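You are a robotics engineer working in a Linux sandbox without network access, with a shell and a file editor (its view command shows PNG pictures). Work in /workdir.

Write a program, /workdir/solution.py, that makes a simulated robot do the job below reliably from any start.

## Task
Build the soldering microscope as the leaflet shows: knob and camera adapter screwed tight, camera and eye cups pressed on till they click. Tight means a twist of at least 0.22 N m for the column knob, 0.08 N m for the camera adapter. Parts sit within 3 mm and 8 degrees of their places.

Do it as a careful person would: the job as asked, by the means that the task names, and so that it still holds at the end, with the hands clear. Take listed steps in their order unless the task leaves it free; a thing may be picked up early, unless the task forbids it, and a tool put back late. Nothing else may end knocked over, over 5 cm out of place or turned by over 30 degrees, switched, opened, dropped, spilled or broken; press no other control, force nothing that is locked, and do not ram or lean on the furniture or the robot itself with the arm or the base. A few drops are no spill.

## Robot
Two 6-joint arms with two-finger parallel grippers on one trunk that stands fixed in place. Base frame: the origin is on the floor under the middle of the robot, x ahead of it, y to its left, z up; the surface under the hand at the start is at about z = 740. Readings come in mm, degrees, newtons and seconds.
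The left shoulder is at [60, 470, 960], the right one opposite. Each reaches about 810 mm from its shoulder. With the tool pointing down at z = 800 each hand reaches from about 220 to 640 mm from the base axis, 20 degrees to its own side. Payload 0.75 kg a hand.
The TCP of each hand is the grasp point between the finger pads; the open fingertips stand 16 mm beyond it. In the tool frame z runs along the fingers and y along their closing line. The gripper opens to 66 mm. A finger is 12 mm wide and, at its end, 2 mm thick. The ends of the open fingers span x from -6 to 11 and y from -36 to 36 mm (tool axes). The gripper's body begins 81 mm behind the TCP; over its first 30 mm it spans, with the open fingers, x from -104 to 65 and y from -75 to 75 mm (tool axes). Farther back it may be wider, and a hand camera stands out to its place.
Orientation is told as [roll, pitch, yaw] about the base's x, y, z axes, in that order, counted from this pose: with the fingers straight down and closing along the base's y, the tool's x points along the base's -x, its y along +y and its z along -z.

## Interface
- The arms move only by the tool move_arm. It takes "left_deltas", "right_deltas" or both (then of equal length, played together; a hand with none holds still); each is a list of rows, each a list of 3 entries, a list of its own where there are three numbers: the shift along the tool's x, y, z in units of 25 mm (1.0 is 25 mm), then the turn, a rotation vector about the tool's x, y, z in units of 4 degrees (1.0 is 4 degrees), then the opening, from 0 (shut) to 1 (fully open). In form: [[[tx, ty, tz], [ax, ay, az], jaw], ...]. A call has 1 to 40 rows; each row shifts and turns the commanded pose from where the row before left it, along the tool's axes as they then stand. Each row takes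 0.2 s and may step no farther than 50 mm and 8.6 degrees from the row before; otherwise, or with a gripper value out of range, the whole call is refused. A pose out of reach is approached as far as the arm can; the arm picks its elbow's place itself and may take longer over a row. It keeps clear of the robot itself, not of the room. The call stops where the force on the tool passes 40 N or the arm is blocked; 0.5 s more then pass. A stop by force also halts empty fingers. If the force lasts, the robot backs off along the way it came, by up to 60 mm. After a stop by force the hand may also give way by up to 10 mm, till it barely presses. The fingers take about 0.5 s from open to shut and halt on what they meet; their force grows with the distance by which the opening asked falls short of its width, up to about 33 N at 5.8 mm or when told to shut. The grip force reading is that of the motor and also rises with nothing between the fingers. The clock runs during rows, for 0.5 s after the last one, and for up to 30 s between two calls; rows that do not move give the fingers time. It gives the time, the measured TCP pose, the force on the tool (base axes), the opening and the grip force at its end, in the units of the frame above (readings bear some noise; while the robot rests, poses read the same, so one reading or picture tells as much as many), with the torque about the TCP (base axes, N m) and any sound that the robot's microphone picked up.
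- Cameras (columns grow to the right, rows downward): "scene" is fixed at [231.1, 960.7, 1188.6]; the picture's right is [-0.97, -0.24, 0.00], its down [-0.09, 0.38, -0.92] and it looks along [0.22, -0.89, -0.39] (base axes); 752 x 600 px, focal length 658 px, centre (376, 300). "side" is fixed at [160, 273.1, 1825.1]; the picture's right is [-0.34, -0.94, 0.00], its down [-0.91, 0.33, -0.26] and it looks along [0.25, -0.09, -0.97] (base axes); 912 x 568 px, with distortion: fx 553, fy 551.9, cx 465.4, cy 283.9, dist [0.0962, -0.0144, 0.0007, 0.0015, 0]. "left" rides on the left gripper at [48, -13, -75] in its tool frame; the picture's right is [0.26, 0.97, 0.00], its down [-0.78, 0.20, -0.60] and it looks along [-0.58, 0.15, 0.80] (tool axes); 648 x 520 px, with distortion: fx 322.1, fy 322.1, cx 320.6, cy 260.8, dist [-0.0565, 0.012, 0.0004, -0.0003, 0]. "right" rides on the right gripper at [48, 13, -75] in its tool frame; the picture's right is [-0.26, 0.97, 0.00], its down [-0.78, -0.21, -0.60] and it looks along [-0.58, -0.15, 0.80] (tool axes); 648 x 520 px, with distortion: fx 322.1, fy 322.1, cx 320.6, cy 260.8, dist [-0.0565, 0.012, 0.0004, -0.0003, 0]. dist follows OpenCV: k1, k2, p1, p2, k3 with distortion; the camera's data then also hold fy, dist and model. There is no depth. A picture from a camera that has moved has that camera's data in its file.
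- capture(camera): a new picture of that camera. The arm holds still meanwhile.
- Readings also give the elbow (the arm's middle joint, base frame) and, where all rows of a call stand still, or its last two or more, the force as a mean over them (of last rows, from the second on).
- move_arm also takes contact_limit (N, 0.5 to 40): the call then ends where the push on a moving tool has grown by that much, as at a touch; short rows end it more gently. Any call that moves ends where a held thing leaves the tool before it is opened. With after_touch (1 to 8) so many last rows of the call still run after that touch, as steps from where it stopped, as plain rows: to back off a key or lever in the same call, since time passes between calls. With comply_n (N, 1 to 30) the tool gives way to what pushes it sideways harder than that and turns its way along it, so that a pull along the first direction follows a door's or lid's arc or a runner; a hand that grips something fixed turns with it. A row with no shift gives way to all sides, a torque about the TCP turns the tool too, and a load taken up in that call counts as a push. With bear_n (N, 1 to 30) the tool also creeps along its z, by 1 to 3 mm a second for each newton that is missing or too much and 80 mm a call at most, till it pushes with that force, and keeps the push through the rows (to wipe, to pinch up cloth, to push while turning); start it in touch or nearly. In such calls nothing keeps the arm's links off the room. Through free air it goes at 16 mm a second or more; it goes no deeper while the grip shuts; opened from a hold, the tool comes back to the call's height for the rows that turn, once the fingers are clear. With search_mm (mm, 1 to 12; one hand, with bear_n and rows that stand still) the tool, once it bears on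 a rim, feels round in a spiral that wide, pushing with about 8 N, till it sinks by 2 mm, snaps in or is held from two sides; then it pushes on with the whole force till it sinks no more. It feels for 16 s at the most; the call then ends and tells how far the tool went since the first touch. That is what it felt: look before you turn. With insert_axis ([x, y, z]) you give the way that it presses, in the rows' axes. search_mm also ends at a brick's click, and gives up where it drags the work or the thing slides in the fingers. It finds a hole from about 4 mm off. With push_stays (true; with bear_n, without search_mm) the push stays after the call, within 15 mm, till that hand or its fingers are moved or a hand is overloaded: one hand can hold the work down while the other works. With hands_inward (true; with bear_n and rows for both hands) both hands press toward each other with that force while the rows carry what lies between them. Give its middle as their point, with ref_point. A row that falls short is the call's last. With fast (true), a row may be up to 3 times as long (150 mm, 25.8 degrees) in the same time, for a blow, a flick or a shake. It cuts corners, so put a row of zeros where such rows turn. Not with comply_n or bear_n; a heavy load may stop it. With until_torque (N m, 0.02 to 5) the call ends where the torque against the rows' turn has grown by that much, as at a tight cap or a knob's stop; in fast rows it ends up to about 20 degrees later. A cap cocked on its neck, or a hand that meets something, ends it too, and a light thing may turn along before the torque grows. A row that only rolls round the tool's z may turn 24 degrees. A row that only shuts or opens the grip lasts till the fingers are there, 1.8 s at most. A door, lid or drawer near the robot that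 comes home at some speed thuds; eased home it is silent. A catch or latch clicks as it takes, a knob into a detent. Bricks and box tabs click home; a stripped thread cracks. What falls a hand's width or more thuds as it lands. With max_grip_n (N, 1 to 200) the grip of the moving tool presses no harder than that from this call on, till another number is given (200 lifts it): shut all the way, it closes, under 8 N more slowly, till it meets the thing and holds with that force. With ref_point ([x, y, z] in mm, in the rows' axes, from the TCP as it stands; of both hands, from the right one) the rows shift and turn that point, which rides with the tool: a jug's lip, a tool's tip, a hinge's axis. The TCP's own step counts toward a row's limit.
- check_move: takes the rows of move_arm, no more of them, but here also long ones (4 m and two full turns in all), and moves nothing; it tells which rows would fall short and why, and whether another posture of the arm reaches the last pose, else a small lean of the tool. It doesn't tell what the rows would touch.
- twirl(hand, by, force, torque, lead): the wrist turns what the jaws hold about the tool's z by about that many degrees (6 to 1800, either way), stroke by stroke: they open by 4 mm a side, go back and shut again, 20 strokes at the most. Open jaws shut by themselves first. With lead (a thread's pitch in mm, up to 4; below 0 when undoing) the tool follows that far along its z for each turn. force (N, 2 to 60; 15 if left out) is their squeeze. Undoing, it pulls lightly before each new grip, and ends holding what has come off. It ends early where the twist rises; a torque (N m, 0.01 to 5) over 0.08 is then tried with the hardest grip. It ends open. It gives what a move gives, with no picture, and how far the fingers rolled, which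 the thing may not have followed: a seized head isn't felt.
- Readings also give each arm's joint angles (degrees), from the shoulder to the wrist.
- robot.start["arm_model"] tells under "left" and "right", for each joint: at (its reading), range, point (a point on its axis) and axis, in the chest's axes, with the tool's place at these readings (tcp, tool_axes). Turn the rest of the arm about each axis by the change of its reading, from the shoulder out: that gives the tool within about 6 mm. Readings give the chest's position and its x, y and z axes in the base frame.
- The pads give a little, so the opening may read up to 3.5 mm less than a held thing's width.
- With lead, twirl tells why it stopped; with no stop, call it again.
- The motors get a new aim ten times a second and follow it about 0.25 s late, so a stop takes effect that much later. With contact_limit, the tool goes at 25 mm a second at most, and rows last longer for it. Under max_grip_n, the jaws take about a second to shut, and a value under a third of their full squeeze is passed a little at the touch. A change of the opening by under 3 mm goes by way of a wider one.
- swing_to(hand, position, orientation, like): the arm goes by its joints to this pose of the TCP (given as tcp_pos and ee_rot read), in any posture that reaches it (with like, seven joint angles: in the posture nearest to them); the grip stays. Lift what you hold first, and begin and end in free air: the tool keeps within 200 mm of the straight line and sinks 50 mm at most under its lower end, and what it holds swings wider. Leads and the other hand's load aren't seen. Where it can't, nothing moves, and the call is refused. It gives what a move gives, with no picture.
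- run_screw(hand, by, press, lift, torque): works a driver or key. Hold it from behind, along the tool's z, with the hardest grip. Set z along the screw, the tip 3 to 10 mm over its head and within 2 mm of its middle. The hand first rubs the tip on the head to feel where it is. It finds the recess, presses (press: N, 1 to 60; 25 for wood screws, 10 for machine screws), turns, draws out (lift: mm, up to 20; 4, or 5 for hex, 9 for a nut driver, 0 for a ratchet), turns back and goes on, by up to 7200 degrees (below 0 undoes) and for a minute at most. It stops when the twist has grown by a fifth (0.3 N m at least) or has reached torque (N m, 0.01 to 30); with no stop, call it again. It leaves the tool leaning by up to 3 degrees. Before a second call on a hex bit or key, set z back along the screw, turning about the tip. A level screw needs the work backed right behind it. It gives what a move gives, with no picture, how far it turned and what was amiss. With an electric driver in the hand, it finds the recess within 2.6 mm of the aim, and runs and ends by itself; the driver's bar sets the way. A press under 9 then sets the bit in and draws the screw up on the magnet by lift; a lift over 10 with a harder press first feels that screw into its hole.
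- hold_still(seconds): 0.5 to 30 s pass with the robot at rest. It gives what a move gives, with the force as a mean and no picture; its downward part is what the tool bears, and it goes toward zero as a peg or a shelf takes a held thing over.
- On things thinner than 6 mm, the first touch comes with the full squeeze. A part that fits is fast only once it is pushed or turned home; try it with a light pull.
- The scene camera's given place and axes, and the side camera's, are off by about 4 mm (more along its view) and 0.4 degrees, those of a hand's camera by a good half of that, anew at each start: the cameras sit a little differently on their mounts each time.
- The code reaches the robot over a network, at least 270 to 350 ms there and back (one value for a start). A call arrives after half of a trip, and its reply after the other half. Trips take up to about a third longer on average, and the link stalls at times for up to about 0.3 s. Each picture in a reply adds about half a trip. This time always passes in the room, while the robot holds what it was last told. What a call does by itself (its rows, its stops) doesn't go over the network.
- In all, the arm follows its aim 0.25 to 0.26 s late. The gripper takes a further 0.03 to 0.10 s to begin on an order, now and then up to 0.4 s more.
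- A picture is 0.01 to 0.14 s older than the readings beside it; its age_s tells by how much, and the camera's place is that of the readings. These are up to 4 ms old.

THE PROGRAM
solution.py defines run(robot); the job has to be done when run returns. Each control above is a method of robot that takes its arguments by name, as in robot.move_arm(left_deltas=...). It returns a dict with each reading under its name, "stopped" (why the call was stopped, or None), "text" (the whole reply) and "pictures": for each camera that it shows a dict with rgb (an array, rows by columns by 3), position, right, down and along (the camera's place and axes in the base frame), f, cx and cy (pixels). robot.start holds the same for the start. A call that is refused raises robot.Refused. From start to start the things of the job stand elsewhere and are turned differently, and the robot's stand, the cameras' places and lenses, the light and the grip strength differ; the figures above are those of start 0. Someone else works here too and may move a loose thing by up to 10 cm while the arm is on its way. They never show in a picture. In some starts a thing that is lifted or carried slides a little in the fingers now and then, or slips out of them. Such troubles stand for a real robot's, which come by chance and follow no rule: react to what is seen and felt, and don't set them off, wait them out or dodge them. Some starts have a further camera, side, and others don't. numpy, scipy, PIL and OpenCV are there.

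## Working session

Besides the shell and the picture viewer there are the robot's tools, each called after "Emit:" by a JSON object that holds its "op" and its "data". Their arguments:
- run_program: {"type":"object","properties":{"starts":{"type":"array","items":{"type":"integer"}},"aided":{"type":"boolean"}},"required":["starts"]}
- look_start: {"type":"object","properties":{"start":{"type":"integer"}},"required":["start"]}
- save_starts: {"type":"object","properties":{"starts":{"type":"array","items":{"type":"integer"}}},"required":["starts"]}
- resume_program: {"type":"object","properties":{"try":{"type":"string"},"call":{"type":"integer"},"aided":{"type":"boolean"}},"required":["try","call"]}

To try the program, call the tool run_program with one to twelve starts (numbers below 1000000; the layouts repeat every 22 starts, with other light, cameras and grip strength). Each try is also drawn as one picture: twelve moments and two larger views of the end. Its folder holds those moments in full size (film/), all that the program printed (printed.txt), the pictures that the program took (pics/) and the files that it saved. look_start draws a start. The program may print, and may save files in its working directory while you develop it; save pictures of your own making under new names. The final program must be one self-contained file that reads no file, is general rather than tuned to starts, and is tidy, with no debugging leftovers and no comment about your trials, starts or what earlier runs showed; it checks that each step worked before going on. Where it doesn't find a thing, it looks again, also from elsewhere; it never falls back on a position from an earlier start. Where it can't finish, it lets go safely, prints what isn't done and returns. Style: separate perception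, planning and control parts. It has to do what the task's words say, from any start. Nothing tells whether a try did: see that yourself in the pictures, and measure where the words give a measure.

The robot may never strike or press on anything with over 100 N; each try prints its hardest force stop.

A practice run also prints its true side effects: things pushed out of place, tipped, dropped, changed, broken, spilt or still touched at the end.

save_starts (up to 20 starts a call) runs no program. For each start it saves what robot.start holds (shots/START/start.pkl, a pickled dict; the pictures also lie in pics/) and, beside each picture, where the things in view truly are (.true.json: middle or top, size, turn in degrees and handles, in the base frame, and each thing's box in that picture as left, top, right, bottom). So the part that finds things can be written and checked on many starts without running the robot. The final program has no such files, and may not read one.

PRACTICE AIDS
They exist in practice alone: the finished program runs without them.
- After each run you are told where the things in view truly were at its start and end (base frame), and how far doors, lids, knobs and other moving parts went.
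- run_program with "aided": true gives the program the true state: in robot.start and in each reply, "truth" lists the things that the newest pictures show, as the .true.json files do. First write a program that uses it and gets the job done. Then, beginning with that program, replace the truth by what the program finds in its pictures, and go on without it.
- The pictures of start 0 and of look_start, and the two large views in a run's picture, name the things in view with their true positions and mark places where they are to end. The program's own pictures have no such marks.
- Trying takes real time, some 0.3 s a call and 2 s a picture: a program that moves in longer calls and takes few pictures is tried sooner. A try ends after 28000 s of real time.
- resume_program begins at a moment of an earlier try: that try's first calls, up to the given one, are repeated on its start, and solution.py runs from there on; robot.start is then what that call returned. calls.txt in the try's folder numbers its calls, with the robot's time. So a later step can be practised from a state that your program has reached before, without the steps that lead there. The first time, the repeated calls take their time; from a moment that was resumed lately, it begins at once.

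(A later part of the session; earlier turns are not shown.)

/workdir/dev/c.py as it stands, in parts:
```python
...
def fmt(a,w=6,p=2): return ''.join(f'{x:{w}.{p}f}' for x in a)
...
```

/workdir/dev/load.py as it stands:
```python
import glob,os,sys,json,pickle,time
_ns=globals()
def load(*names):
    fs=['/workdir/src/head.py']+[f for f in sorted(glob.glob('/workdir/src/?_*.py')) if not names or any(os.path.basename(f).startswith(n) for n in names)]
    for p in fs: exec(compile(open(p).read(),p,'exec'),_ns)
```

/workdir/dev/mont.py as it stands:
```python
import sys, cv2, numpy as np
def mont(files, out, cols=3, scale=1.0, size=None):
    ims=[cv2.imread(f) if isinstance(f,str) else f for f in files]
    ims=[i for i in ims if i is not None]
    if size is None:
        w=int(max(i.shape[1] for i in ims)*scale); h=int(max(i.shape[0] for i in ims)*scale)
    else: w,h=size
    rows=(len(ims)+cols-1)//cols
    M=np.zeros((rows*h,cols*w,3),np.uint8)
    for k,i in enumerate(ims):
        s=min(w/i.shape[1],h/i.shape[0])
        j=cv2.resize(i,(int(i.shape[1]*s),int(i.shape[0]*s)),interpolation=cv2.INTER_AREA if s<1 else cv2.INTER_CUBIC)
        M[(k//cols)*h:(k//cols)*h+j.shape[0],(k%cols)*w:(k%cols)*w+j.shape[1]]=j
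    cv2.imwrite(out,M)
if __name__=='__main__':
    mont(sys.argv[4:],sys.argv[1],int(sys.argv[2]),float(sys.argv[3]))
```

```bash
cd /workdir && cat src/g_control.py src/e_paths.py src/h_scene.py
```

```text
# ======================================================================================
# Control: moving soft arms with friction to where they should be
# ======================================================================================

STILL = ([0.0, 0.0, 0.0], [0.0, 0.0, 0.0])
PLAY = np.array([0.25, 0.6, 0.48, 0.2, 0.14, 0.36])
STIFFNESS = np.array([1.2, 3.0, 3.3, 0.5, 0.45, 0.17])


def eased(length):
    """Shares of a way of `length` full rows at which rows end, with a gentle start and stop."""
    steps = np.array([0.4, 0.8] + [1.0] * max(math.ceil(length - 2.4), 0) + [0.7, 0.35, 0.15])
    return np.cumsum(steps) / steps.sum()


class Arm:
    """One arm with its gripper and camera.

    A joint stays put while its command lies within its play of it, and trails the command by that much while
    it moves. `slack` is the command less the reading; each move is led by the play.
    """

    def __init__(self, robot, hand):
        self.robot, self.hand = robot, hand
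        self.calibration = Calibration(hand)
        self.slack, self.jaw = np.zeros(6), 1.0
        self.hold, self.partner = None, None
        self.read(robot.start)

    def settle_on(self, T):
        """Refines the coarse joint readings so that they give the finer reading of the tool's pose."""
        for _ in range(3):
            now, points, axes = chain(self.hand, self.q)
            change = np.c_[np.radians(np.cross(axes, now[:3, 3] - points)), 3 * axes]
            gap = twist_between(now, T) * [1, 1, 1, 3, 3, 3]
            self.q = self.q + np.linalg.solve(change @ change.T + 0.02 * np.eye(6), change @ gap)

    def read(self, reply):
        roll, pitch, yaw = reply[f"{self.hand}_ee_rot"]
        self.q = np.delete(np.array(reply[f"{self.hand}_joint angles"], float), 2)
        self.settle_on(pose(reply[f"{self.hand}_tcp_pos"], rot_z(yaw) @ rot_y(pitch) @ rot_x(roll) @ TOOL_DOWN))
        self.opening = float(reply[f"{self.hand}_opening"])
        self.force = np.array(reply[f"{self.hand}_wrist_force"], float)
        self.torque = np.array(reply[f"{self.hand}_wrist_torque"], float)
        self.stopped = reply.get("stopped")
        self.sound = " ".join(line for line in reply.get("text", "").lower().splitlines() if line.startswith("heard"))
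        if self.hold is not None:
            self.held.pose = self.tool @ self.hold.place

    @property
    def held(self):
        return self.hold and self.hold.thing

    @property
    def tool(self):
        return self.calibration.tool(self.q)

    @property
    def solid(self):
        return arm_solid(self.hand, self.q, self.tool, self.opening)

    def picture(self):
        """A new view from the hand's camera, whose pose is still the motors' reading."""
        return View(self.robot.capture(camera=self.hand)["pictures"][self.hand])

    def send(self, commands, rest=2, wait=0, **options):
        """Plays commanded joint postures as rows, with some rows at rest before and after."""
        rows, command = [STILL] * wait, self.q + self.slack
        before = forward(self.hand, command)
        for command in commands:
            after = forward(self.hand, command)
            step = inverse(before) @ after
            turn = vec_of(step[:3, :3]).round(4)
            count = max(1, math.ceil(norm(step[:3, 3]) / 48), math.ceil(norm(turn) / 8.3))
            rows += [((rot_vec(-turn * k / count) @ step[:3, 3] / (25 * count)).tolist(), (turn / (4 * count)).tolist())
                     for k in range(count)]
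            before = after
        rows = [[*row, self.jaw] for row in rows + [STILL] * rest]
        for first in range(0, len(rows), 40):
            reply, resting = self.robot.move_arm(**{f"{self.hand}_deltas": rows[first:first + 40]}, **options), self.partner.q
            self.read(reply)
            self.partner.read(reply)
            self.partner.slack = self.partner.slack + resting - self.partner.q
            if self.stopped:
                break
        self.slack = np.zeros(6) if self.stopped else command - self.q
        if self.held is not None and "left the tool" in (self.stopped or ""):
            raise Setback(f"the {self.held.kind.name} slipped from the fingers")

    def lead(self, postures):
        """For each posture in turn, the slack with which each joint gets there; a joint at rest is eased."""
        slacks, before, slack = [], self.q, self.slack
        for q in postures:
            moving = np.abs(q - before) > 0.004
            slack = np.where(moving, np.sign(q - before) * PLAY, np.clip(slack, -0.6 * PLAY, 0.6 * PLAY))
            slacks.append(slack)
            before = np.where(moving, q, before)
        return np.array(slacks)

    def follow(self, postures, **options):
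        """Moves through joint postures in free air."""
        start, slacks = self.q, self.lead(postures)
        self.send(np.array(postures) + slacks, **options)
        if not self.stopped:
            way = np.sign(slacks[-1]) * (np.abs(slacks[-1]) >= PLAY)
            arrived = (way != 0) & (((self.q - start) * way > 0.04) | (np.abs(postures[-1] - start) > 4))
            self.slack = np.where(arrived, way * PLAY, np.clip(self.slack, -PLAY, PLAY))

    def shift(self, offsets, **options):
        """Moves the command through some offsets from where it is, without turning it."""
        command = forward(self.hand, self.q + self.slack)
        commands = joints_for(self.hand, np.array([shifted(command, offset) for offset in offsets]))
        if np.isnan(commands).any():
            raise Setback(f"the {self.hand} arm cannot reach that far")
        self.send(commands, **options)

    def travel(self, postures, gaps):
        """Moves along a route, the slower the less room there is."""
        tools = forward(self.hand, postures)
        steps = np.array([twist_between(a, b) for a, b in zip(tools, tools[1:])])
        rows = np.max([np.linalg.norm(steps[:, :3], axis=1) / 36, np.linalg.norm(steps[:, 3:], axis=1) / 7,
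                       np.abs(np.diff(postures, axis=0)).max(1) / 8], 0)
        pace = np.clip(gaps[1:] / TRAVEL_GAP, 0.4, 1.0 if self.hold is None else 0.75)
        length = np.r_[0, np.cumsum(rows / pace + 1e-9)]
        places = eased(length[-1]) * length[-1]
        self.follow(np.array([np.interp(places, length, column) for column in postures.T]).T)

    def postures_along(self, poses):
        """Joint readings for true tool poses that lead on from where the tool is."""
        here = self.calibration.joints(self.tool)
        postures = [self.calibration.joints(T) for T in poses]
        if here is None or any(q is None for q in postures):
            raise Setback(f"the {self.hand} arm cannot reach that far")
        return np.array(postures) + (self.q - here if np.abs(self.q - here).max() < 1 else 0)

    def line(self, goal, step):
        """Tool poses on the straight way to a goal, at most `step` mm apart."""
        start = self.tool
        twist = twist_between(start, goal)
        length = max(norm(twist[:3]), 4 * norm(twist[3:])) / step
        shares = eased(length) if length > 2 else np.array([0.45, 0.85, 1.0])
        return [nudged(start, twist * share) for share in shares]

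    def glide(self, goal, step=14.0, **options):
        """Moves the tool straight to a pose through free air."""
        self.follow(self.postures_along(self.line(goal, step)), **options)

    def push(self, postures, force, **options):
        """Follows postures while in touch, with the joints wound up to exert a force at the TCP."""
        T, points, axes = chain(self.hand, self.q)
        windup = np.cross(axes, T[:3, 3] - points) @ force / 1000 / STIFFNESS
        shares = np.minimum(np.arange(1, len(postures) + 1) / min(len(postures), 3), 1)
        self.send(np.array(postures) + self.lead(postures) + np.outer(shares, windup), **options)

    def press(self, goal, force=(0, 0, 0), step=3.0, **options):
        """Moves the tool straight toward a pose while in touch."""
        self.push(self.postures_along(self.line(goal, step)), force, **options)

    def learn(self, goal, gain, free=None):
        """Corrects the slack by how far the arm has missed a goal, or only the line through it along `free`."""
        miss = twist_between(self.tool, goal)
        if free is not None:
            miss = np.r_[miss[:3] - free * (miss[:3] @ free), 0, 0, 0]
        here, there = self.postures_along([self.tool, nudged(self.tool, miss)])
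        self.slack = self.slack - gain * (there - here)

    def relax(self):
        """Lets the command come back to where the arm is, so that it presses on nothing."""
        if np.abs(self.slack / PLAY).max() > 0.3:
            self.send([self.q + self.slack * share for share in (0.5, 0.15, 0.0)])

    def set_jaw(self, opening, rest=3, **options):
        self.jaw = float(np.clip(opening / FULL_OPENING, 0, 1))
        self.send([], rest=rest, **options)


class RunUp:
    """A repeatable way to bring an arm to poses along an axis.

    Each joint comes from the same side every time, and from far enough to take up its play.
    """

    PROFILE = np.array([(1, 1), (1, 1), (0.85, 0.55), (0.68, 0.15), (0.5, 0), (0.32, 0), (0.16, 0), (0.05, 0), (0, 0)])

    def __init__(self, arm, goal, axis, rise=15.0):
        low, high = arm.postures_along([goal, shifted(goal, rise * axis)])
        T, points, axes = chain(arm.hand, low)
        self.arm, self.way = arm, high - low
        self.side = np.sign(self.way + 0.5 * PLAY * np.clip(np.cross(axes, T[:3, 3] - points) @ axis / 100, -1, 1))
        travel = np.maximum(self.side * self.way, 0)
        self.offsets = self.side * (self.PROFILE @ [travel, np.maximum(PLAY - travel, 0)] - PLAY)
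        self.offsets[0] += 2 * self.side * PLAY

    def to(self, goal, **options):
        arm = self.arm
        end = arm.postures_along([goal])[0]
        back = float(np.clip((end + self.way - arm.q) @ self.way / (self.way @ self.way), 0, 1))
        lift = [arm.q + self.side * PLAY * lead + self.way * back * share for lead, share in ((0.6, 0.25), (1, 0.65))]
        arm.send(np.r_[lift, end + self.offsets], **options)

# ======================================================================================
# Planning: reach, clearance, routes and places to look from
# ======================================================================================

SAFE_LOW = np.array([-170.0, -60.0, 32.0, -165.0, 12.0, -165.0])
SAFE_HIGH = np.array([170.0, 69.2, 150.0, 165.0, 120.0, 165.0])
PARKED = np.array([-22.0, -8.0, 84.0, 0.0, 92.0, 0.0])
TRAVEL_GAP = 24.0
JOINT_REACH = np.array([9.0, 9.0, 7.0, 2.5, 3.5, 2.0])


class Setback(Exception):
    """A step went wrong in a way that another attempt may mend."""


def aimed(hand, point, lean, swing_=0.0, roll=0.0):
    """Tool axes that lean away from the shoulder by `lean`, swung about the vertical and rolled."""
    away = point - shoulder(hand)
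    return rot_z(math.degrees(math.atan2(away[1], away[0])) + swing_) @ rot_y(-lean) @ TOOL_DOWN @ rot_z(roll)


def awkwardness(q):
    """Cost of postures near the arm's limits or near a stretched elbow or wrist; infinite beyond them."""
    room = np.minimum(q - SAFE_LOW, SAFE_HIGH - q)
    cost = (np.maximum(1 - room / [20, 7, 25, 70, 22, 60], 0) ** 2) @ [1, 2, 2, 1, 2, 1]
    return np.where((room > 0).all(-1), cost, np.inf)


def least(measure, poses, points, margins=1.0):
    """For each pose, the least distance that `measure` gives for some points carried by it, in shares of margins."""
    count = max(1, 30000 // len(points))
    return np.concatenate([np.zeros(0)] + [(measure(carried(poses[first:first + count], points)) / margins).min(1)
                                           for first in range(0, len(poses), count)])


def between(start, end):
    """Postures some millimetres apart on the joints' straight way, both ends included."""
    return np.linspace(start, end, 3 + int(norm((end - start) * JOINT_REACH) / 7))


class Space:
    """The room as one arm meets it, with its fingers at some opening and perhaps a load (points, tool frame)."""

    MARKS = np.array([(0, 0, 16.0), (0, 75, -100), (0, -75, -100), (-100, 0, -110)])

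    def __init__(self, calibration, field, opening=FULL_OPENING, load=None):
        self.calibration, self.hand, self.field = calibration, calibration.hand, field
        self.skin = np.concatenate([both_fingers(FINGER_SKIN[::2], opening), BODY_SKIN, WRIST_SKIN] + ([] if load is None else [load]))

    def reach(self, T):
        """Joint readings for a tool pose, or None where the arm cannot take it with room to spare."""
        q = self.calibration.joints(T)
        return q if q is not None and (q > SAFE_LOW).all() and (q < SAFE_HIGH).all() else None

    def gaps(self, postures):
        """Least distance of the arm, the hand and its load from the obstacles in each posture, and where the hand is."""
        tools, links = self.calibration.bodies(np.asarray(postures))
        gaps = np.minimum(least(self.field.coarse, tools, self.skin), self.field.coarse(links).min(1))
        return gaps, carried(tools, self.MARKS)

    def gap(self, q):
        return self.gaps([q])[0][0]

    def exits(self, q):
        """Postures that withdraw the hand from where it is, without turning it."""
        T = self.calibration.tool(q)
        inward = unit((shoulder(self.hand) - T[:3, 3]) * [1, 1, 0])
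        ways = [UP, -T[:3, 2], UP - T[:3, 2]] + [rot_z(turn) @ inward + rise * UP for turn in (0, 80, -80) for rise in (0.15, 1)]
        postures = self.calibration.rough_joints(np.array([T] + [shifted(T, far * unit(way)) for way in ways for far in (35, 80, 150, 250)]))
        return q + (postures[1:] - postures[0])[np.abs(postures[1:] - postures[0]).max(1) < 75]

    def route(self, start, goal):
        """Close postures from start to goal that keep the best clearance to be had, and their gaps; None if there are none."""
        ends = np.array([start, goal])
        raised = [(a[0], lift, bend, *b[3:]) for a, b, lift, bend in itertools.product(ends, ends, (-15, 8, 28), (65, 95))]
        vias = np.concatenate([self.exits(start), self.exits(goal), raised])
        nodes = np.r_[ends, vias[(vias > JOINT_LOW + 2).all(1) & (vias < JOINT_HIGH - 2).all(1) & (vias[:, 4] > 8) & (vias[:, 2] > 25)]]
        own, marks = self.gaps(ends)

        @functools.cache
        def along(a, b):
            gaps, places = self.gaps(between(nodes[a], nodes[b]))
            return gaps, np.linalg.norm(places[:, None] - marks, axis=-1).mean(-1)

        for wanted, slope in ((TRAVEL_GAP, 0.16), (15.0, 0.06), (9.0, 0.0)):
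            def is_free(a, b):
                gaps, away = along(min(a, b), max(a, b))
                return (gaps >= np.minimum((own - 3 + slope * away).min(1), wanted)).all()

            lengths = np.linalg.norm((nodes[:, None] - nodes) * JOINT_REACH, axis=-1) + 60
            for _ in range(250):
                before, path = dijkstra(lengths, indices=0, return_predecessors=True)[1], [1]
                while path[0] > 0:
                    path.insert(0, before[path[0]])
                if path[0] < 0:
                    break
                legs = list(zip(path, path[1:]))
                blocked = [leg for leg in legs if not is_free(*leg)]
                if not blocked:
                    postures = np.concatenate([between(nodes[a], nodes[b]) for a, b in legs])
                    return postures, self.gaps(postures)[0]
                lengths[tuple(np.transpose(blocked))] = 0
                lengths[:, [node for node in path[1:-1] if not is_free(node, node)]] = 0
        return None

    def lookouts(self, point, distances, direction, near, obstacles=None):
        """Free postures, not far from `near`, whose camera sees a point clear of the fingers along some direction.

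        If obstacles are given, none of them may hide the point but from close to it.
        """
        mount = self.calibration.mount
        sight = mount[:3, :3] @ unit([0, -0.36, 1])
        axes = np.array([aimed(self.hand, point, *angles)
                         for angles in itertools.product(range(-10, 101, 10), (-60, -40, -20, 0, 20, 40, 60), range(-180, 180, 30))])
        tools = np.tile(np.eye(4), (len(distances), len(axes), 1, 1))
        tools[..., :3, :3], tools[..., :3, 3] = axes, [point - axes @ (sight * distance + mount[:3, 3]) for distance in distances]
        postures = self.calibration.rough_joints(tools)
        askew = np.degrees(np.arccos(np.clip(axes @ sight @ unit(direction), -1, 1)))
        costs = askew / 12 + np.nan_to_num(np.abs(postures - near).sum(-1)) / 130 + awkwardness(postures)
        costs += np.subtract(distances, distances[0])[:, None] / 50
        best = np.argsort(costs, axis=None)[:min(600, np.isfinite(costs).sum())]
        for T in tools.reshape(-1, 4, 4)[best[self.gaps(postures.reshape(-1, 6)[best])[0] > TRAVEL_GAP]] if len(best) else ():
            eye = apply(T, mount[:3, 3])
            sights = unit(point + corners((-8, 8), (-8, 8), (0, 12)) - eye)
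            if obstacles is None or (obstacles.cast(eye, sights)[0] > norm(point - eye) - 45).mean() > 0.7:
                yield self.reach(T)
# ======================================================================================
# Control: taking the arms round the room, and looking
# ======================================================================================


class Workshop:
    """The two arms and what they know of the table."""

    def __init__(self, robot):
        self.robot, self.world = robot, World()
        self.arms = {hand: Arm(robot, hand) for hand in HANDS}
        for hand, arm in self.arms.items():
            arm.partner = self.arms[OTHER[hand]]

    def space(self, arm, alone=False):
        """The room as an arm meets it now, or would without the other."""
        load = None if arm.held is None else apply(arm.hold.place, arm.held.kind.skin)
        field = self.world.field([arm.held], [] if alone else [arm.partner.solid])
        return Space(arm.calibration, field, max(arm.opening, arm.jaw * FULL_OPENING), load)

    def try_to_go(self, arm, postures, space=None):
        """Takes an arm to the first of some joint postures to which it has a free route; tells whether it had."""
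        space = space or self.space(arm)
        routes = (space.route(arm.q, q) for q in itertools.islice((q for q in postures if q is not None), 4))
        route = next(filter(None, routes), None)
        if route is not None:
            arm.travel(*route)
            if arm.stopped:
                raise Setback(f"the {arm.hand} arm was stopped on its way: {arm.stopped}")
        return route is not None

    def go(self, arm, tools):
        """Takes the tool to the first of some poses that leaves it room, or else to the roomiest."""
        space = self.space(arm)
        postures = [q for q in map(arm.calibration.joints, tools) if q is not None]
        if not self.try_to_go(arm, sorted(postures, key=lambda q: -min(space.gap(q), 17.0)), space):
            raise Setback(f"the {arm.hand} arm finds no free way")

    def face(self, arm, point, distances, direction, near=None, unhidden=True):
        """Points a hand's camera at a point; tells whether that could be done."""
        space = self.space(arm)
        obstacles = Solid.union([self.world.obstacles([arm.held, arm.partner.held]), arm.partner.solid]) if unhidden else None
        return self.try_to_go(arm, space.lookouts(point, distances, direction, arm.q if near is None else near, obstacles), space)

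    def park(self, arm):
        """Takes an arm out of the way, if it has a free route."""
        return np.abs(arm.q - PARKED).max() < 6 or self.try_to_go(arm, [PARKED])

    def take_arm(self, hand):
        """The arm of that side, with the other one out of its way."""
        arm = self.arms[hand]
        if not (self.park(arm.partner) or (self.park(arm) and self.park(arm.partner))):
            raise Setback(f"the {arm.partner.hand} arm finds no way out")
        return arm

    def shot(self, arm):
        """A picture from a hand's camera, with what both arms hide in it."""
        view, other = arm.picture(), arm.partner
        camera = inverse(arm.tool @ arm.calibration.mount)
        view.blockers = finger_blockers(camera @ arm.tool, arm.opening) + finger_blockers(camera @ other.tool, other.opening)
        view.blockers += other.solid.subset(np.s_[2:]).placed(camera).bounding_planes()
        return arm, view, arm.q

    def look(self, arm, things=(), helper=None, earlier=(), shaken=False):
        """Takes pictures, and fits the hands' cameras, what the first holds, the assembly and the given things to them."""
        seated = sorted(self.world.seated(), key=lambda t: t.solid.distance(arm.tool[None, :3, 3], 999)[0])
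        shots = [self.shot(a) for a in (arm, helper) if a is not None]
        return self.interpret(shots, list(dict.fromkeys([*things, *seated[:4]])), earlier, shaken)

    def interpret(self, shots, things=(), earlier=(), shaken=False):
        """Fits cameras and things to new shots and earlier views, and learns from that where the arms truly are."""
        world, (holder, first, posture), marks = self.world, shots[0], [self.world.mat, self.world.stand, *things]
        world.steady(shaken)
        changes = [arm.calibration.place(view, q) for arm, view, q in shots]
        views, hold = [view for _, view, _ in shots] + list(earlier), holder.hold
        before = {mover: mover.pose for mover in [world.stand, *world.seated(), *things, *views]}

        def run_fit():
            for mover, where in before.items():
                mover.pose = where
            if hold is not None:
                hold.ready(first.pose @ inverse(holder.calibration.mount))
            return Fit(views, marks + [holder.held] * (hold is not None), world, holder.held).run()

        fit = run_fit()
        if hold is not None:
            if hold.has_slipped(fit, holder.calibration.mount):
                fit = run_fit()
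            hold.take_in(fit, holder.calibration.mount)
        placed = False
        for (arm, view, _), change in reversed(list(zip(shots, changes))):
            found, expected = fit.tally(marks, [view])
            placed = found > max(25, 0.5 * expected) or (placed and fit.support(holder.held, views[1:]) > 0.5)
            if placed:
                arm.calibration.learn(change, twist_between(before[view], view.pose), view.cov, fit.cov_of(view))
                view.cov = fit.cov_of(view)
            else:
                view.pose = before[view]
        for thing in [world.stand, *things]:
            if fit.support(thing) < 0.5:
                thing.move_to((thing.bearer.pose @ inverse(before[thing.bearer]) if thing.seated else pose()) @ before[thing])
        if hold is not None:
            holder.held.pose = holder.calibration.tool(posture) @ hold.place
        return fit

    def watch(self, holder, point):
        """Brings the other hand's camera to where it sees a point from aside of the holder's line of sight."""
        helper, across = holder.partner, unit(holder.tool[:3, 1] * [1, 1, 0])
        natural = unit((point - shoulder(helper.hand)) * [1, 1, 0])
        direction = unit(across * np.sign(across @ natural) + natural) - 0.4 * UP
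        return helper if self.face(helper, point, (150, 190, 250, 320), direction) else None

    def locate_stand(self):
        """Finds the mat with the stand on it; its pose then anchors everything else."""
        pictures = {name: picture for name, picture in self.robot.start["pictures"].items() if name not in HANDS}
        for _ in range(3):
            views = [View(picture) for picture in pictures.values()]
            where = find_mat(views)
            if where is not None:
                both = Thing(MAT_WITH_STAND, where, spread((8, 8, 0), (0, 0, 1.5)))
                Fit(views, [both], self.world).run()
                self.world.mat.pose = self.world.stand.pose = both.pose
                return
            pictures = {name: self.robot.capture(camera=name)["pictures"][name] for name in pictures}
        raise Setback("the mat is not in sight")

    def sweep(self, arm, spots, turn=0.0):
        """Shots from above of some points of the bench, each from its distance and from a side of its own."""
        shots = []
        for index, (point, distance) in enumerate(spots):
            direction = unit(point - shoulder(arm.hand)) * [0.5, 0.5, 0] + rot_z(140 * index + turn) @ [0.25, 0, -1]
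            if self.face(arm, point, (distance, distance + 70), direction, unhidden=False):
                shots.append(self.shot(arm))
        return shots

    def survey(self, turn=0.0):
        """Looks over the whole table with both hands; returns the views."""
        views = []
        for hand in HANDS:
            arm, side = self.take_arm(hand), SIDE[hand]
            spots = [((0, 40 * side), 360), ((-50, 0), 330)]
            for row, y in enumerate((80, 200, 320, 450)):
                spots += [((x, y * side), 265 + x / 8) for x in (-140, 20, 180)[::1 - 2 * (row % 2)]]
            shots = self.sweep(arm, [(apply(self.world.mat.pose, (*spot, 15)), distance) for spot, distance in spots], turn)
            if not arm.calibration.is_mounted:
                arm.calibration.mount = fit_mount(hand, [(view, arm.opening) for _, view, _ in shots[::3]])
                arm.calibration.is_mounted = True
                for _, view, _ in shots:
                    view.blockers = finger_blockers(inverse(arm.calibration.mount), arm.opening)
            views += [self.interpret([shot]).views[0] for shot in shots]
        return views

    def take_stock(self):
        """Finds all that is on the table, with the arms kept well above it meanwhile."""
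        world = self.world
        self.locate_stand()
        behind = apply(world.stand.pose, (COLUMN_X + 90, 0, 0))[0]
        world.clutter = [Solid.of(box((190, 1300), (-1200, 1200), (TABLE_Z, TABLE_Z + 85), WOOD)
                                  + box((behind, 1300), (-1200, 1200), (TABLE_Z, TABLE_Z + 280), WOOD))]
        world.map_fixtures()
        views = self.survey()
        world.clutter = []
        finder = Finder(views, world)
        finder.find_leaflet()
        finder.find_cloths()
        for thing, guess in finder.find(world.parts).items():
            if guess.lift:
                world.clutter.append(Solid.of(tube(16, -guess.lift, -0.5, WOOD, at=thing.pose[:3, 3])))
        world.map_fixtures()

    def review(self):
        """Looks at the assembly with both hands, from either side of its front."""
        point, arms = apply(self.world.stand.pose, (30, 0, 150)), []
        for arm in self.arms.values():
            arm.jaw = 1.0
            if self.face(arm, point, (290, 340, 400), (0.8, -0.45 * SIDE[arm.hand], -0.4), unhidden=False):
                arms.append(arm)
        if not arms:
            raise Setback("no hand gets a view of the microscope")
        return self.interpret([self.shot(arm) for arm in arms], self.world.seated(), shaken=True)

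    def planner(self, thing, further=()):
        return Planner(self.world, {hand: arm.calibration for hand, arm in self.arms.items()}, thing, further=further)

    def search(self, point=None, turn=0.0):
        """Looks for the parts that have gone astray, round a point or else all over the table."""
        world = self.world
        for arm in self.arms.values():
            arm.jaw = 1.0
        if point is None:
            views = self.survey(turn)
        else:
            arm = self.take_arm(min(HANDS, key=lambda hand: norm(point - shoulder(hand))))
            spots = [(np.r_[point[:2], TABLE_Z + 20] + rot_z(turn + angle) @ (55, 0, 0), 270) for angle in (0, 90, 180, 270)]
            views = [self.interpret([shot]).views[0] for shot in self.sweep(arm, spots, turn)]
        if views:
            for thing in world.loose():
                world.loosen(thing)
                nearest = sorted(views, key=lambda view: norm(view.eye - thing.middle))[:4]
                where, fit = thing.pose, Fit(nearest, [thing], world).run(rough=False)
                if fit.support(thing) < 0.6:
                    thing.pose = None if fit.misses(thing) else where
            Finder(views, world).find([t for t in world.parts if t.pose is None])
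```

```bash
cd /workdir && cat dev/v.py; sed -n 395,402p runs/029_start4/calls.txt | cut -c1-400; echo; sed -n 447,452p runs/029_start4/calls.txt | cut -c1-400; echo "#17"; awk '$1>=399 && $1<=612' runs/029_start17/notes.txt | cut -c1-190
```

```text
from c import *
# v.py run call call ... : montage of the pictures taken at these calls (overlay if there is one)
d='/workdir/runs/'+sys.argv[1]; Lg=None; ims=[]; opts=[a for a in sys.argv[2:] if a[0]=='-']
for a in [a for a in sys.argv[2:] if a[0]!='-']:
    f=f'{d}/ov/{a}.jpg'
    if os.path.exists(f) and '-r' not in opts: im=cv2.imread(f)
    else:
        if Lg is None: Lg=readlog(d); base=int(open(d+'/base.txt').read().split()[0]) if os.path.exists(d+'/base.txt') else 0
        im=list(unpack(Lg[int(a)-base][2])['pictures'].values())[0]['rgb'][...,::-1].copy()
    if '-z' in opts: im=cv2.resize(im[90:400,130:510],None,fx=1.7,fy=1.7,interpolation=cv2.INTER_CUBIC)
    if '-g' in opts: im=(255*(im/255.)**.6).astype(np.uint8)
    cv2.putText(im,a,(8,28),0,.9,(0,0,255),2); ims.append(im)
n=len(ims); cols=1 if n==1 else 2 if n in(2,4) else 3 if n<10 else 4
mont(ims,'/workdir/view/a.png',cols,1 if n<5 else .7 if n<10 else .55)
395 1160.6 s move_arm
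396 1161.0 s capture
397 1168.8 s move_arm
398 1171.8 s move_arm
399 1172.2 s capture
400 1186.4 s move_arm
401 1186.7 s capture
402 1196.2 s move_arm

447 1336.9 s move_arm
448 1337.2 s capture
449 1339.8 s move_arm
450 1342.7 s move_arm
451 1343.1 s capture
#17
399 left T( -4 -5  1)[83/116 bg 625/743 | 89/104 bg 303/420] ring:1/2 (0.6 -0.2 -68.2) h 0.6 (-0.8 -1.1 -0.0) F (7.8 7.0 -1.9)  
399 DONE 7 spacer sleeve
399 == focus arm left False 37.4 23.0
402 inspect T( -4 -5 -0)[235/260 bg 44/47] eye cup [0 0] camera [0 0] eyepiece [0 0]
405 inspect T( -5 -5  0)[224/260 bg 18/27 | 237/260 bg 44/47]
406 in (1.8 -1.1 3.7) 
407 in (-0.0 -1.4 3.8) 
408 in (1.0 0.4 2.4) 
409 shut 37.4 37.7
411 held T( -5 -5 -1)[194/260 bg 15/23] (0.2 -0.1 -0.7 -0.1 0.1 0.0)
415 down (1.1 0.7 0.1 0.0 -0.3 -0.1) (-0.9 1.5 -0.3)
419 inspect T( -3 -6  1)[202/260 bg 40/40] eye cup [0 0] camera [0 0] eyepiece [0 0]
419 == focus arm right True 37.4 47.0
422 inspect T( -4 -5  0)[202/260 bg 512/540] eye cup [66 68] camera [0 0] eyepiece [14 15]
425 inspect T( -4 -5 -0)[222/260 bg 48/48 | 212/260 bg 430/456]
426 in (0.7 0.7 0.3) 
427 shut 37.4 37.7
429 held T( -4 -5 -0)[202/260 bg 17/17] (-0.8 0.4 2.6 0.3 -1.4 0.2)
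430 SETBACK the right arm was stopped on its way: stopped in row 3 (right hand): the force on the tool passed its limit at 40 N (the readings are from after the stop); the commanded pose is 
433 SETBACK the right arm was stopped on its way: stopped in row 4 (right hand): the force on the tool passed its limit at 40 N (the readings are from after the stop); the commanded pose is 
437 SLIP 0.69 0.86 (0.3 -0.0 -0.0 -0.0 -0.1 0.0)
438 down (3.0 1.1 0.6 0.3 -0.1 -0.1) (-7.1 -3.9 0.4)
442 inspect T( -4 -5 -0)[219/260 bg 134/153] column knob [ 98 107] eyepiece [ 5 13] camera [0 0]
442 == focus arm right True 37.4 47.0
444 inspect T( -4 -5 -0)[239/260 bg 612/731] column knob [0 0] eyepiece [ 91 116] camera [23 51]
447 inspect T( -4 -5 -0)[199/260 bg 73/73 | 234/260 bg 426/492]
448 in (0.7 0.6 1.1) 
449 shut 37.4 37.5
451 held T( -4 -5 -0)[221/260 bg 34/34] (0.0 0.3 -0.1 -0.0 0.2 -0.1)
453 above T( -5 -5 -1)[209/260 bg 215/240] (-3.4 -0.8 29.4) h 76.2 (-0.8 0.1 -0.2) F (-8.1 -10.2 -6.8)  
457 hover T( -5 -5 -0)[211/260 bg 201/229 | 150/191 bg 486/582] (-0.8 3.5 14.5) h 61.3 (-0.1 0.1 0.5) F (1.3 1.8 -1.7)  
460 hover T( -5 -5 -0)[213/260 bg 201/229 | 189/260 bg 464/543] (1.4 -2.5 -0.1) h 46.7 (-0.2 0.1 -0.4) F (0.5 -1.4 -2.9)  
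461 try (0.0 -0.0) (0.3 0.7 -2.6) h 44.2 (-0.3 -0.6 0.2) F (1.5 5.9 3.8)  
463 look T( -4 -5 -0)[213/260 bg 183/211 | 176/260 bg 485/551] (0.1 0.6 -2.5) h 44.3 (-0.3 -0.6 -0.1) F (1.5 5.9 3.8)  
464 slid (-1.6 2.0 -5.3) h 41.5 (0.6 -1.4 -0.1) F (-11.5 -7.8 4.2)  
467 stuck T( -5 -5 -0)[200/260 bg 205/232 | 193/260 bg 510/577] (1.1 -1.6 4.8) h 51.6 (-0.1 -4.0 -1.0) F (-8.0 -8.9 -6.0)  
468 slid (-0.1 0.8 -2.4) h 44.4 (0.4 -1.1 -0.1) F (-12.3 -8.7 3.5)  
471 stuck T( -4 -5 -0)[210/260 bg 198/217 | 182/260 bg 503/576] (-0.4 -1.2 -0.7) h 46.1 (-0.1 -0.2 -0.1) F (-7.0 -8.3 -6.4)  
472 slid (0.0 1.4 -3.0) h 43.8 (0.1 -1.6 0.0) F (-6.1 -1.5 8.8)  
475 stuck T( -5 -6 -0)[215/260 bg 193/214 | 189/260 bg 508/579] (0.0 -1.7 0.9) h 47.7 (0.0 -1.2 -0.0) F (-7.6 -8.7 -6.8)  
480 left T(  3-12-11)[41/260 bg 208/341 | 34/260 bg 255/398] ring:2/2 focu:-6/32 (-0.1 0.3 -46.8) h 0.0 (0.0 -0.0 0.3) F (6.9 8.1 1.0)  
483 left T(  3-12-11)[37/260 bg 278/388 | 49/260 bg 244/379] ring:2/2 focu:-6/32 (0.0 0.0 -46.8) h -0.0 (0.0 0.0 -0.0) F (8.5 4.2 0.6)  
486 left T(  3-12-11)[66/260 bg 276/375 | 33/260 bg 244/402] ring:2/2 focu:-6/32 (0.3 -0.2 -46.8) h 0.0 (0.0 -0.0 0.1) F (0.4 0.3 2.0)  
486 SETBACK the focus arm is not in its place
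495 searched ['focus arm']
553 surveyed []
553 == focus arm left False 37.4 37.0
556 inspect T( -4 -6 -0)[215/260 bg 490/542] eye cup [0 0] camera [0 0] eyepiece [0 0]
559 inspect T( -4 -6 -0)[222/260 bg 161/162 | 214/260 bg 492/542]
560 in (-0.4 -0.8 -0.4) 
561 shut 37.4 37.5
563 held T( -4 -5 -0)[230/260 bg 146/146] (-0.0 -0.0 0.0 -0.2 -0.4 0.2)
566 down (2.0 -0.2 0.6 -0.4 -0.4 0.1) (-3.7 2.3 2.9)
570 inspect T( -4 -5 -0)[215/260 bg 130/132] eye cup [0 0] camera [0 0] eyepiece [0 0]
570 == focus arm right True 37.4 67.0
573 inspect T( -4 -4  0)[234/260 bg 253/302] eye cup [65 78] camera [0 0] eyepiece [0 0]
577 inspect T( -4 -5  0)[169/260 bg 187/201 | 237/260 bg 191/227]
578 in (0.2 -1.0 -1.2) 
579 shut 37.4 37.8
581 held T( -4 -5 -0)[170/260 bg 78/79] (0.4 -0.8 0.9 -0.0 -0.7 -1.1)
583 above T( -5 -5 -0)[165/260 bg 33/33] (-4.7 1.5 34.2) h 81.0 (2.5 0.7 -0.1) F (6.3 8.6 -4.1)  
587 hover T( -4 -6 -1)[189/260 bg 10/13 | 93/110 bg 556/664] (1.2 -1.1 20.4) h 67.2 (0.5 -1.4 -0.7) F (1.3 0.6 -0.9)  
590 hover T( -4 -5 -0)[146/260 bg 11/11 | 175/222 bg 475/566] (0.5 -0.1 6.2) h 53.0 (0.5 0.5 -0.3) F (1.3 0.6 -1.0)  
591 try (0.0 -0.0) (1.3 2.1 -2.1) h 44.7 (-0.1 -0.5 0.5) F (-1.2 2.3 2.2)  
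592 try (0.0 0.0) (-0.6 0.1 -3.6) h 43.2 (0.1 -0.4 0.3) F (0.6 0.8 -1.2)  
594 look T( -5 -5 -1)[159/260 bg 22/27 | 201/260 bg 462/549] (-0.3 -0.1 -3.0) h 43.8 (-0.3 -0.7 0.1) F (0.6 0.8 -1.2)  
595 slid (0.6 -0.0 -17.5) h 29.3 (0.6 -0.7 0.2) F (-1.0 -0.2 -1.2)  
598 stuck T( -4 -6 -0)[158/260 bg 34/46 | 176/260 bg 424/489] (-0.5 -0.2 -18.0) h 28.8 (-0.2 -0.2 0.2) F (-3.7 -6.6 -3.7)  
599 slid (0.1 0.0 -36.7) h 10.1 (0.1 -0.3 0.6) F (0.2 0.1 -1.9)  
600 slid (0.1 0.3 -40.7) h 6.1 (0.4 -0.6 0.2) F (-5.3 -5.0 -1.1)  
603 stuck T( -4 -5 -1)[191/260 bg 43/54 | 189/260 bg 302/383] (-0.2 -0.4 -42.5) h 4.3 (-0.2 -0.3 0.3) F (1.4 1.5 -8.7)  
604 slid (0.3 0.5 -40.8) h 6.0 (0.8 -0.4 0.0) F (-3.2 -3.9 -0.3)  
607 stuck T( -4 -5 -1)[180/260 bg 44/54 | 193/260 bg 307/389] (-0.3 -0.3 -42.9) h 3.9 (-0.2 0.2 0.4) F (-0.4 -0.8 -6.8)  
612 left T( -4 -5 -0)[198/260 bg 35/39 | 185/260 bg 354/431] ring:5/1 focu:1/1 (0.3 0.3 -47.0) h -0.2 (-0.0 -1.2 1.1) F (6.3 6.8 -2.0)  
612 DONE 8 focus arm
612 == column washer right True 37.4 50.0
```

```bash
cd /workdir && cat > dev/lg.py <<'E'
from c import *
# lg.py run a b : readings of calls a..b
d='/workdir/runs/'+sys.argv[1]; a,b=int(sys.argv[2]),int(sys.argv[3])
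with open(d+'/log.pk','rb') as f:
    for i in range(b+1):
        try: (n,k),r=pickle.load(f)
        except EOFError: break
        if i>=a and n=='move_arm':
            h='left' if 'left_deltas' in k else 'right'
            print(i,h[0],len(k[h+'_deltas']),'rows p',fmt(r[h+'_tcp_pos'],7,1),'q',fmt(np.delete(r[h+'_joint angles'],2),6,0),'F',fmt(r[h+'_wrist_force'],6,1),'T',fmt(r[h+'_wrist_torque'],6,2),'o',r[h+'_opening'],(r['stopped'] or '')[:70])
E
python dev/lg.py 029_start4 393 403; python dev/lg.py 029_start4 445 451;  python dev/lg.py 029_start17 426 438
```

```text
393 r 13 rows p   481.0  116.0  788.5 q     62    69    43   -59    33    76 F   -5.9  -9.2   3.7 T   0.03 -0.02  0.00 o 45.4 
394 r 5 rows p   481.5  116.0  788.5 q     62    69    43   -59    33    75 F   -4.4  -7.5   4.8 T   0.06  0.22  0.05 o 37.6 
395 r 9 rows p   477.8  110.6  810.4 q     62    65    45   -54    35    69 F    5.9  11.0  -9.9 T   0.05  0.01  0.03 o 37.6 
397 r 17 rows p   490.7   80.4  804.1 q     60    64    48   -53    39    69 F    2.3   2.8  -2.8 T  -0.10  0.11 -0.03 o 37.6 stopped in row 5 (right hand): the force on the tool passed its limit 
398 r 8 rows p   486.3   78.7  824.8 q     60    61    48   -48    42    64 F    2.8   3.6  -9.3 T   0.06  0.02  0.06 o 37.6 
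400 r 25 rows p   388.7   44.1  842.0 q     68    43    85   -80    37     5 F    3.2   8.5  -9.3 T   0.05  0.18 -0.13 o 37.6 
402 r 15 rows p   384.7   50.0  811.6 q     73    55    67   -70    57    -7 F   -2.4 -10.3  -0.7 T   0.14  0.11  0.08 o 37.6 
403 r 8 rows p   383.4   49.0  804.9 q     73    56    68   -71    57    -6 F    0.3  -2.2   1.1 T  -0.13  0.16 -0.10 o 37.6 
445 r 13 rows p   462.6  139.2  789.8 q     55    69    38     9    29   -10 F   -7.2 -11.9   2.6 T   0.08 -0.06  0.05 o 45.9 
446 r 5 rows p   462.7  139.5  789.8 q     55    69    37     9    29   -10 F   -2.3  -5.4   2.8 T  -0.15  0.02  0.09 o 37.9 
447 r 9 rows p   456.3  132.0  790.9 q     55    68    37     8    34    -9 F   11.9  16.1 -15.0 T   0.03 -0.02  0.03 o 37.9 
449 r 19 rows p   455.2  129.5  791.5 q     56    67    37     7    36    -8 F   -1.8  -2.4  -0.6 T  -0.32  0.17 -0.02 o 37.9 stopped in row 3 (right hand): the force on the tool passed its limit 
450 r 8 rows p   449.7  123.0  794.8 q     56    66    38     7    40    -7 F    5.1   6.3 -11.4 T   0.06 -0.03  0.00 o 37.9 
426 r 13 rows p   454.3  151.6  794.9 q     57    69    36     4    29    -9 F   -2.2  -4.1   2.0 T  -0.10  0.05  0.06 o 45.0 
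427 r 5 rows p   453.9  152.1  795.0 q     57    70    35     4    29    -9 F   -1.2  -1.9   3.1 T  -0.26  0.19  0.18 o 37.7 
428 r 9 rows p   450.3  143.9  798.7 q     57    69    34     3    35    -7 F   13.7  22.9 -15.7 T  -0.04  0.03  0.01 o 37.7 
430 r 19 rows p   448.6  139.3  795.9 q     57    68    36     2    35    -6 F   -5.6  -9.5   0.3 T  -0.27  0.20  0.02 o 37.7 stopped in row 3 (right hand): the force on the tool passed its limit 
431 r 8 rows p   446.2  134.2  797.7 q     57    67    36     2    38    -6 F   13.9  21.5 -12.4 T   0.08 -0.09  0.09 o 37.7 
433 r 40 rows p   447.9  126.9  796.5 q     57    66    38     2    39    -6 F   -9.3 -12.9  -0.1 T  -0.07 -0.01  0.07 o 37.7 stopped in row 4 (right hand): the force on the tool passed its limit 
434 r 8 rows p   445.7  122.7  811.1 q     57    65    36     2    44    -6 F    0.6   0.1  -8.4 T   0.07 -0.06  0.06 o 37.7 
436 r 32 rows p   556.9 -247.1  883.9 q     36    32    86   -44    51    89 F   -0.1   0.7  -0.8 T  -0.03  0.14 -0.03 o 37.7 
438 r 18 rows p   564.8 -251.9  798.9 q     35    43    85   -51    46    97 F   -7.1  -3.9   0.4 T   0.01  0.07 -0.01 o 37.7 
```

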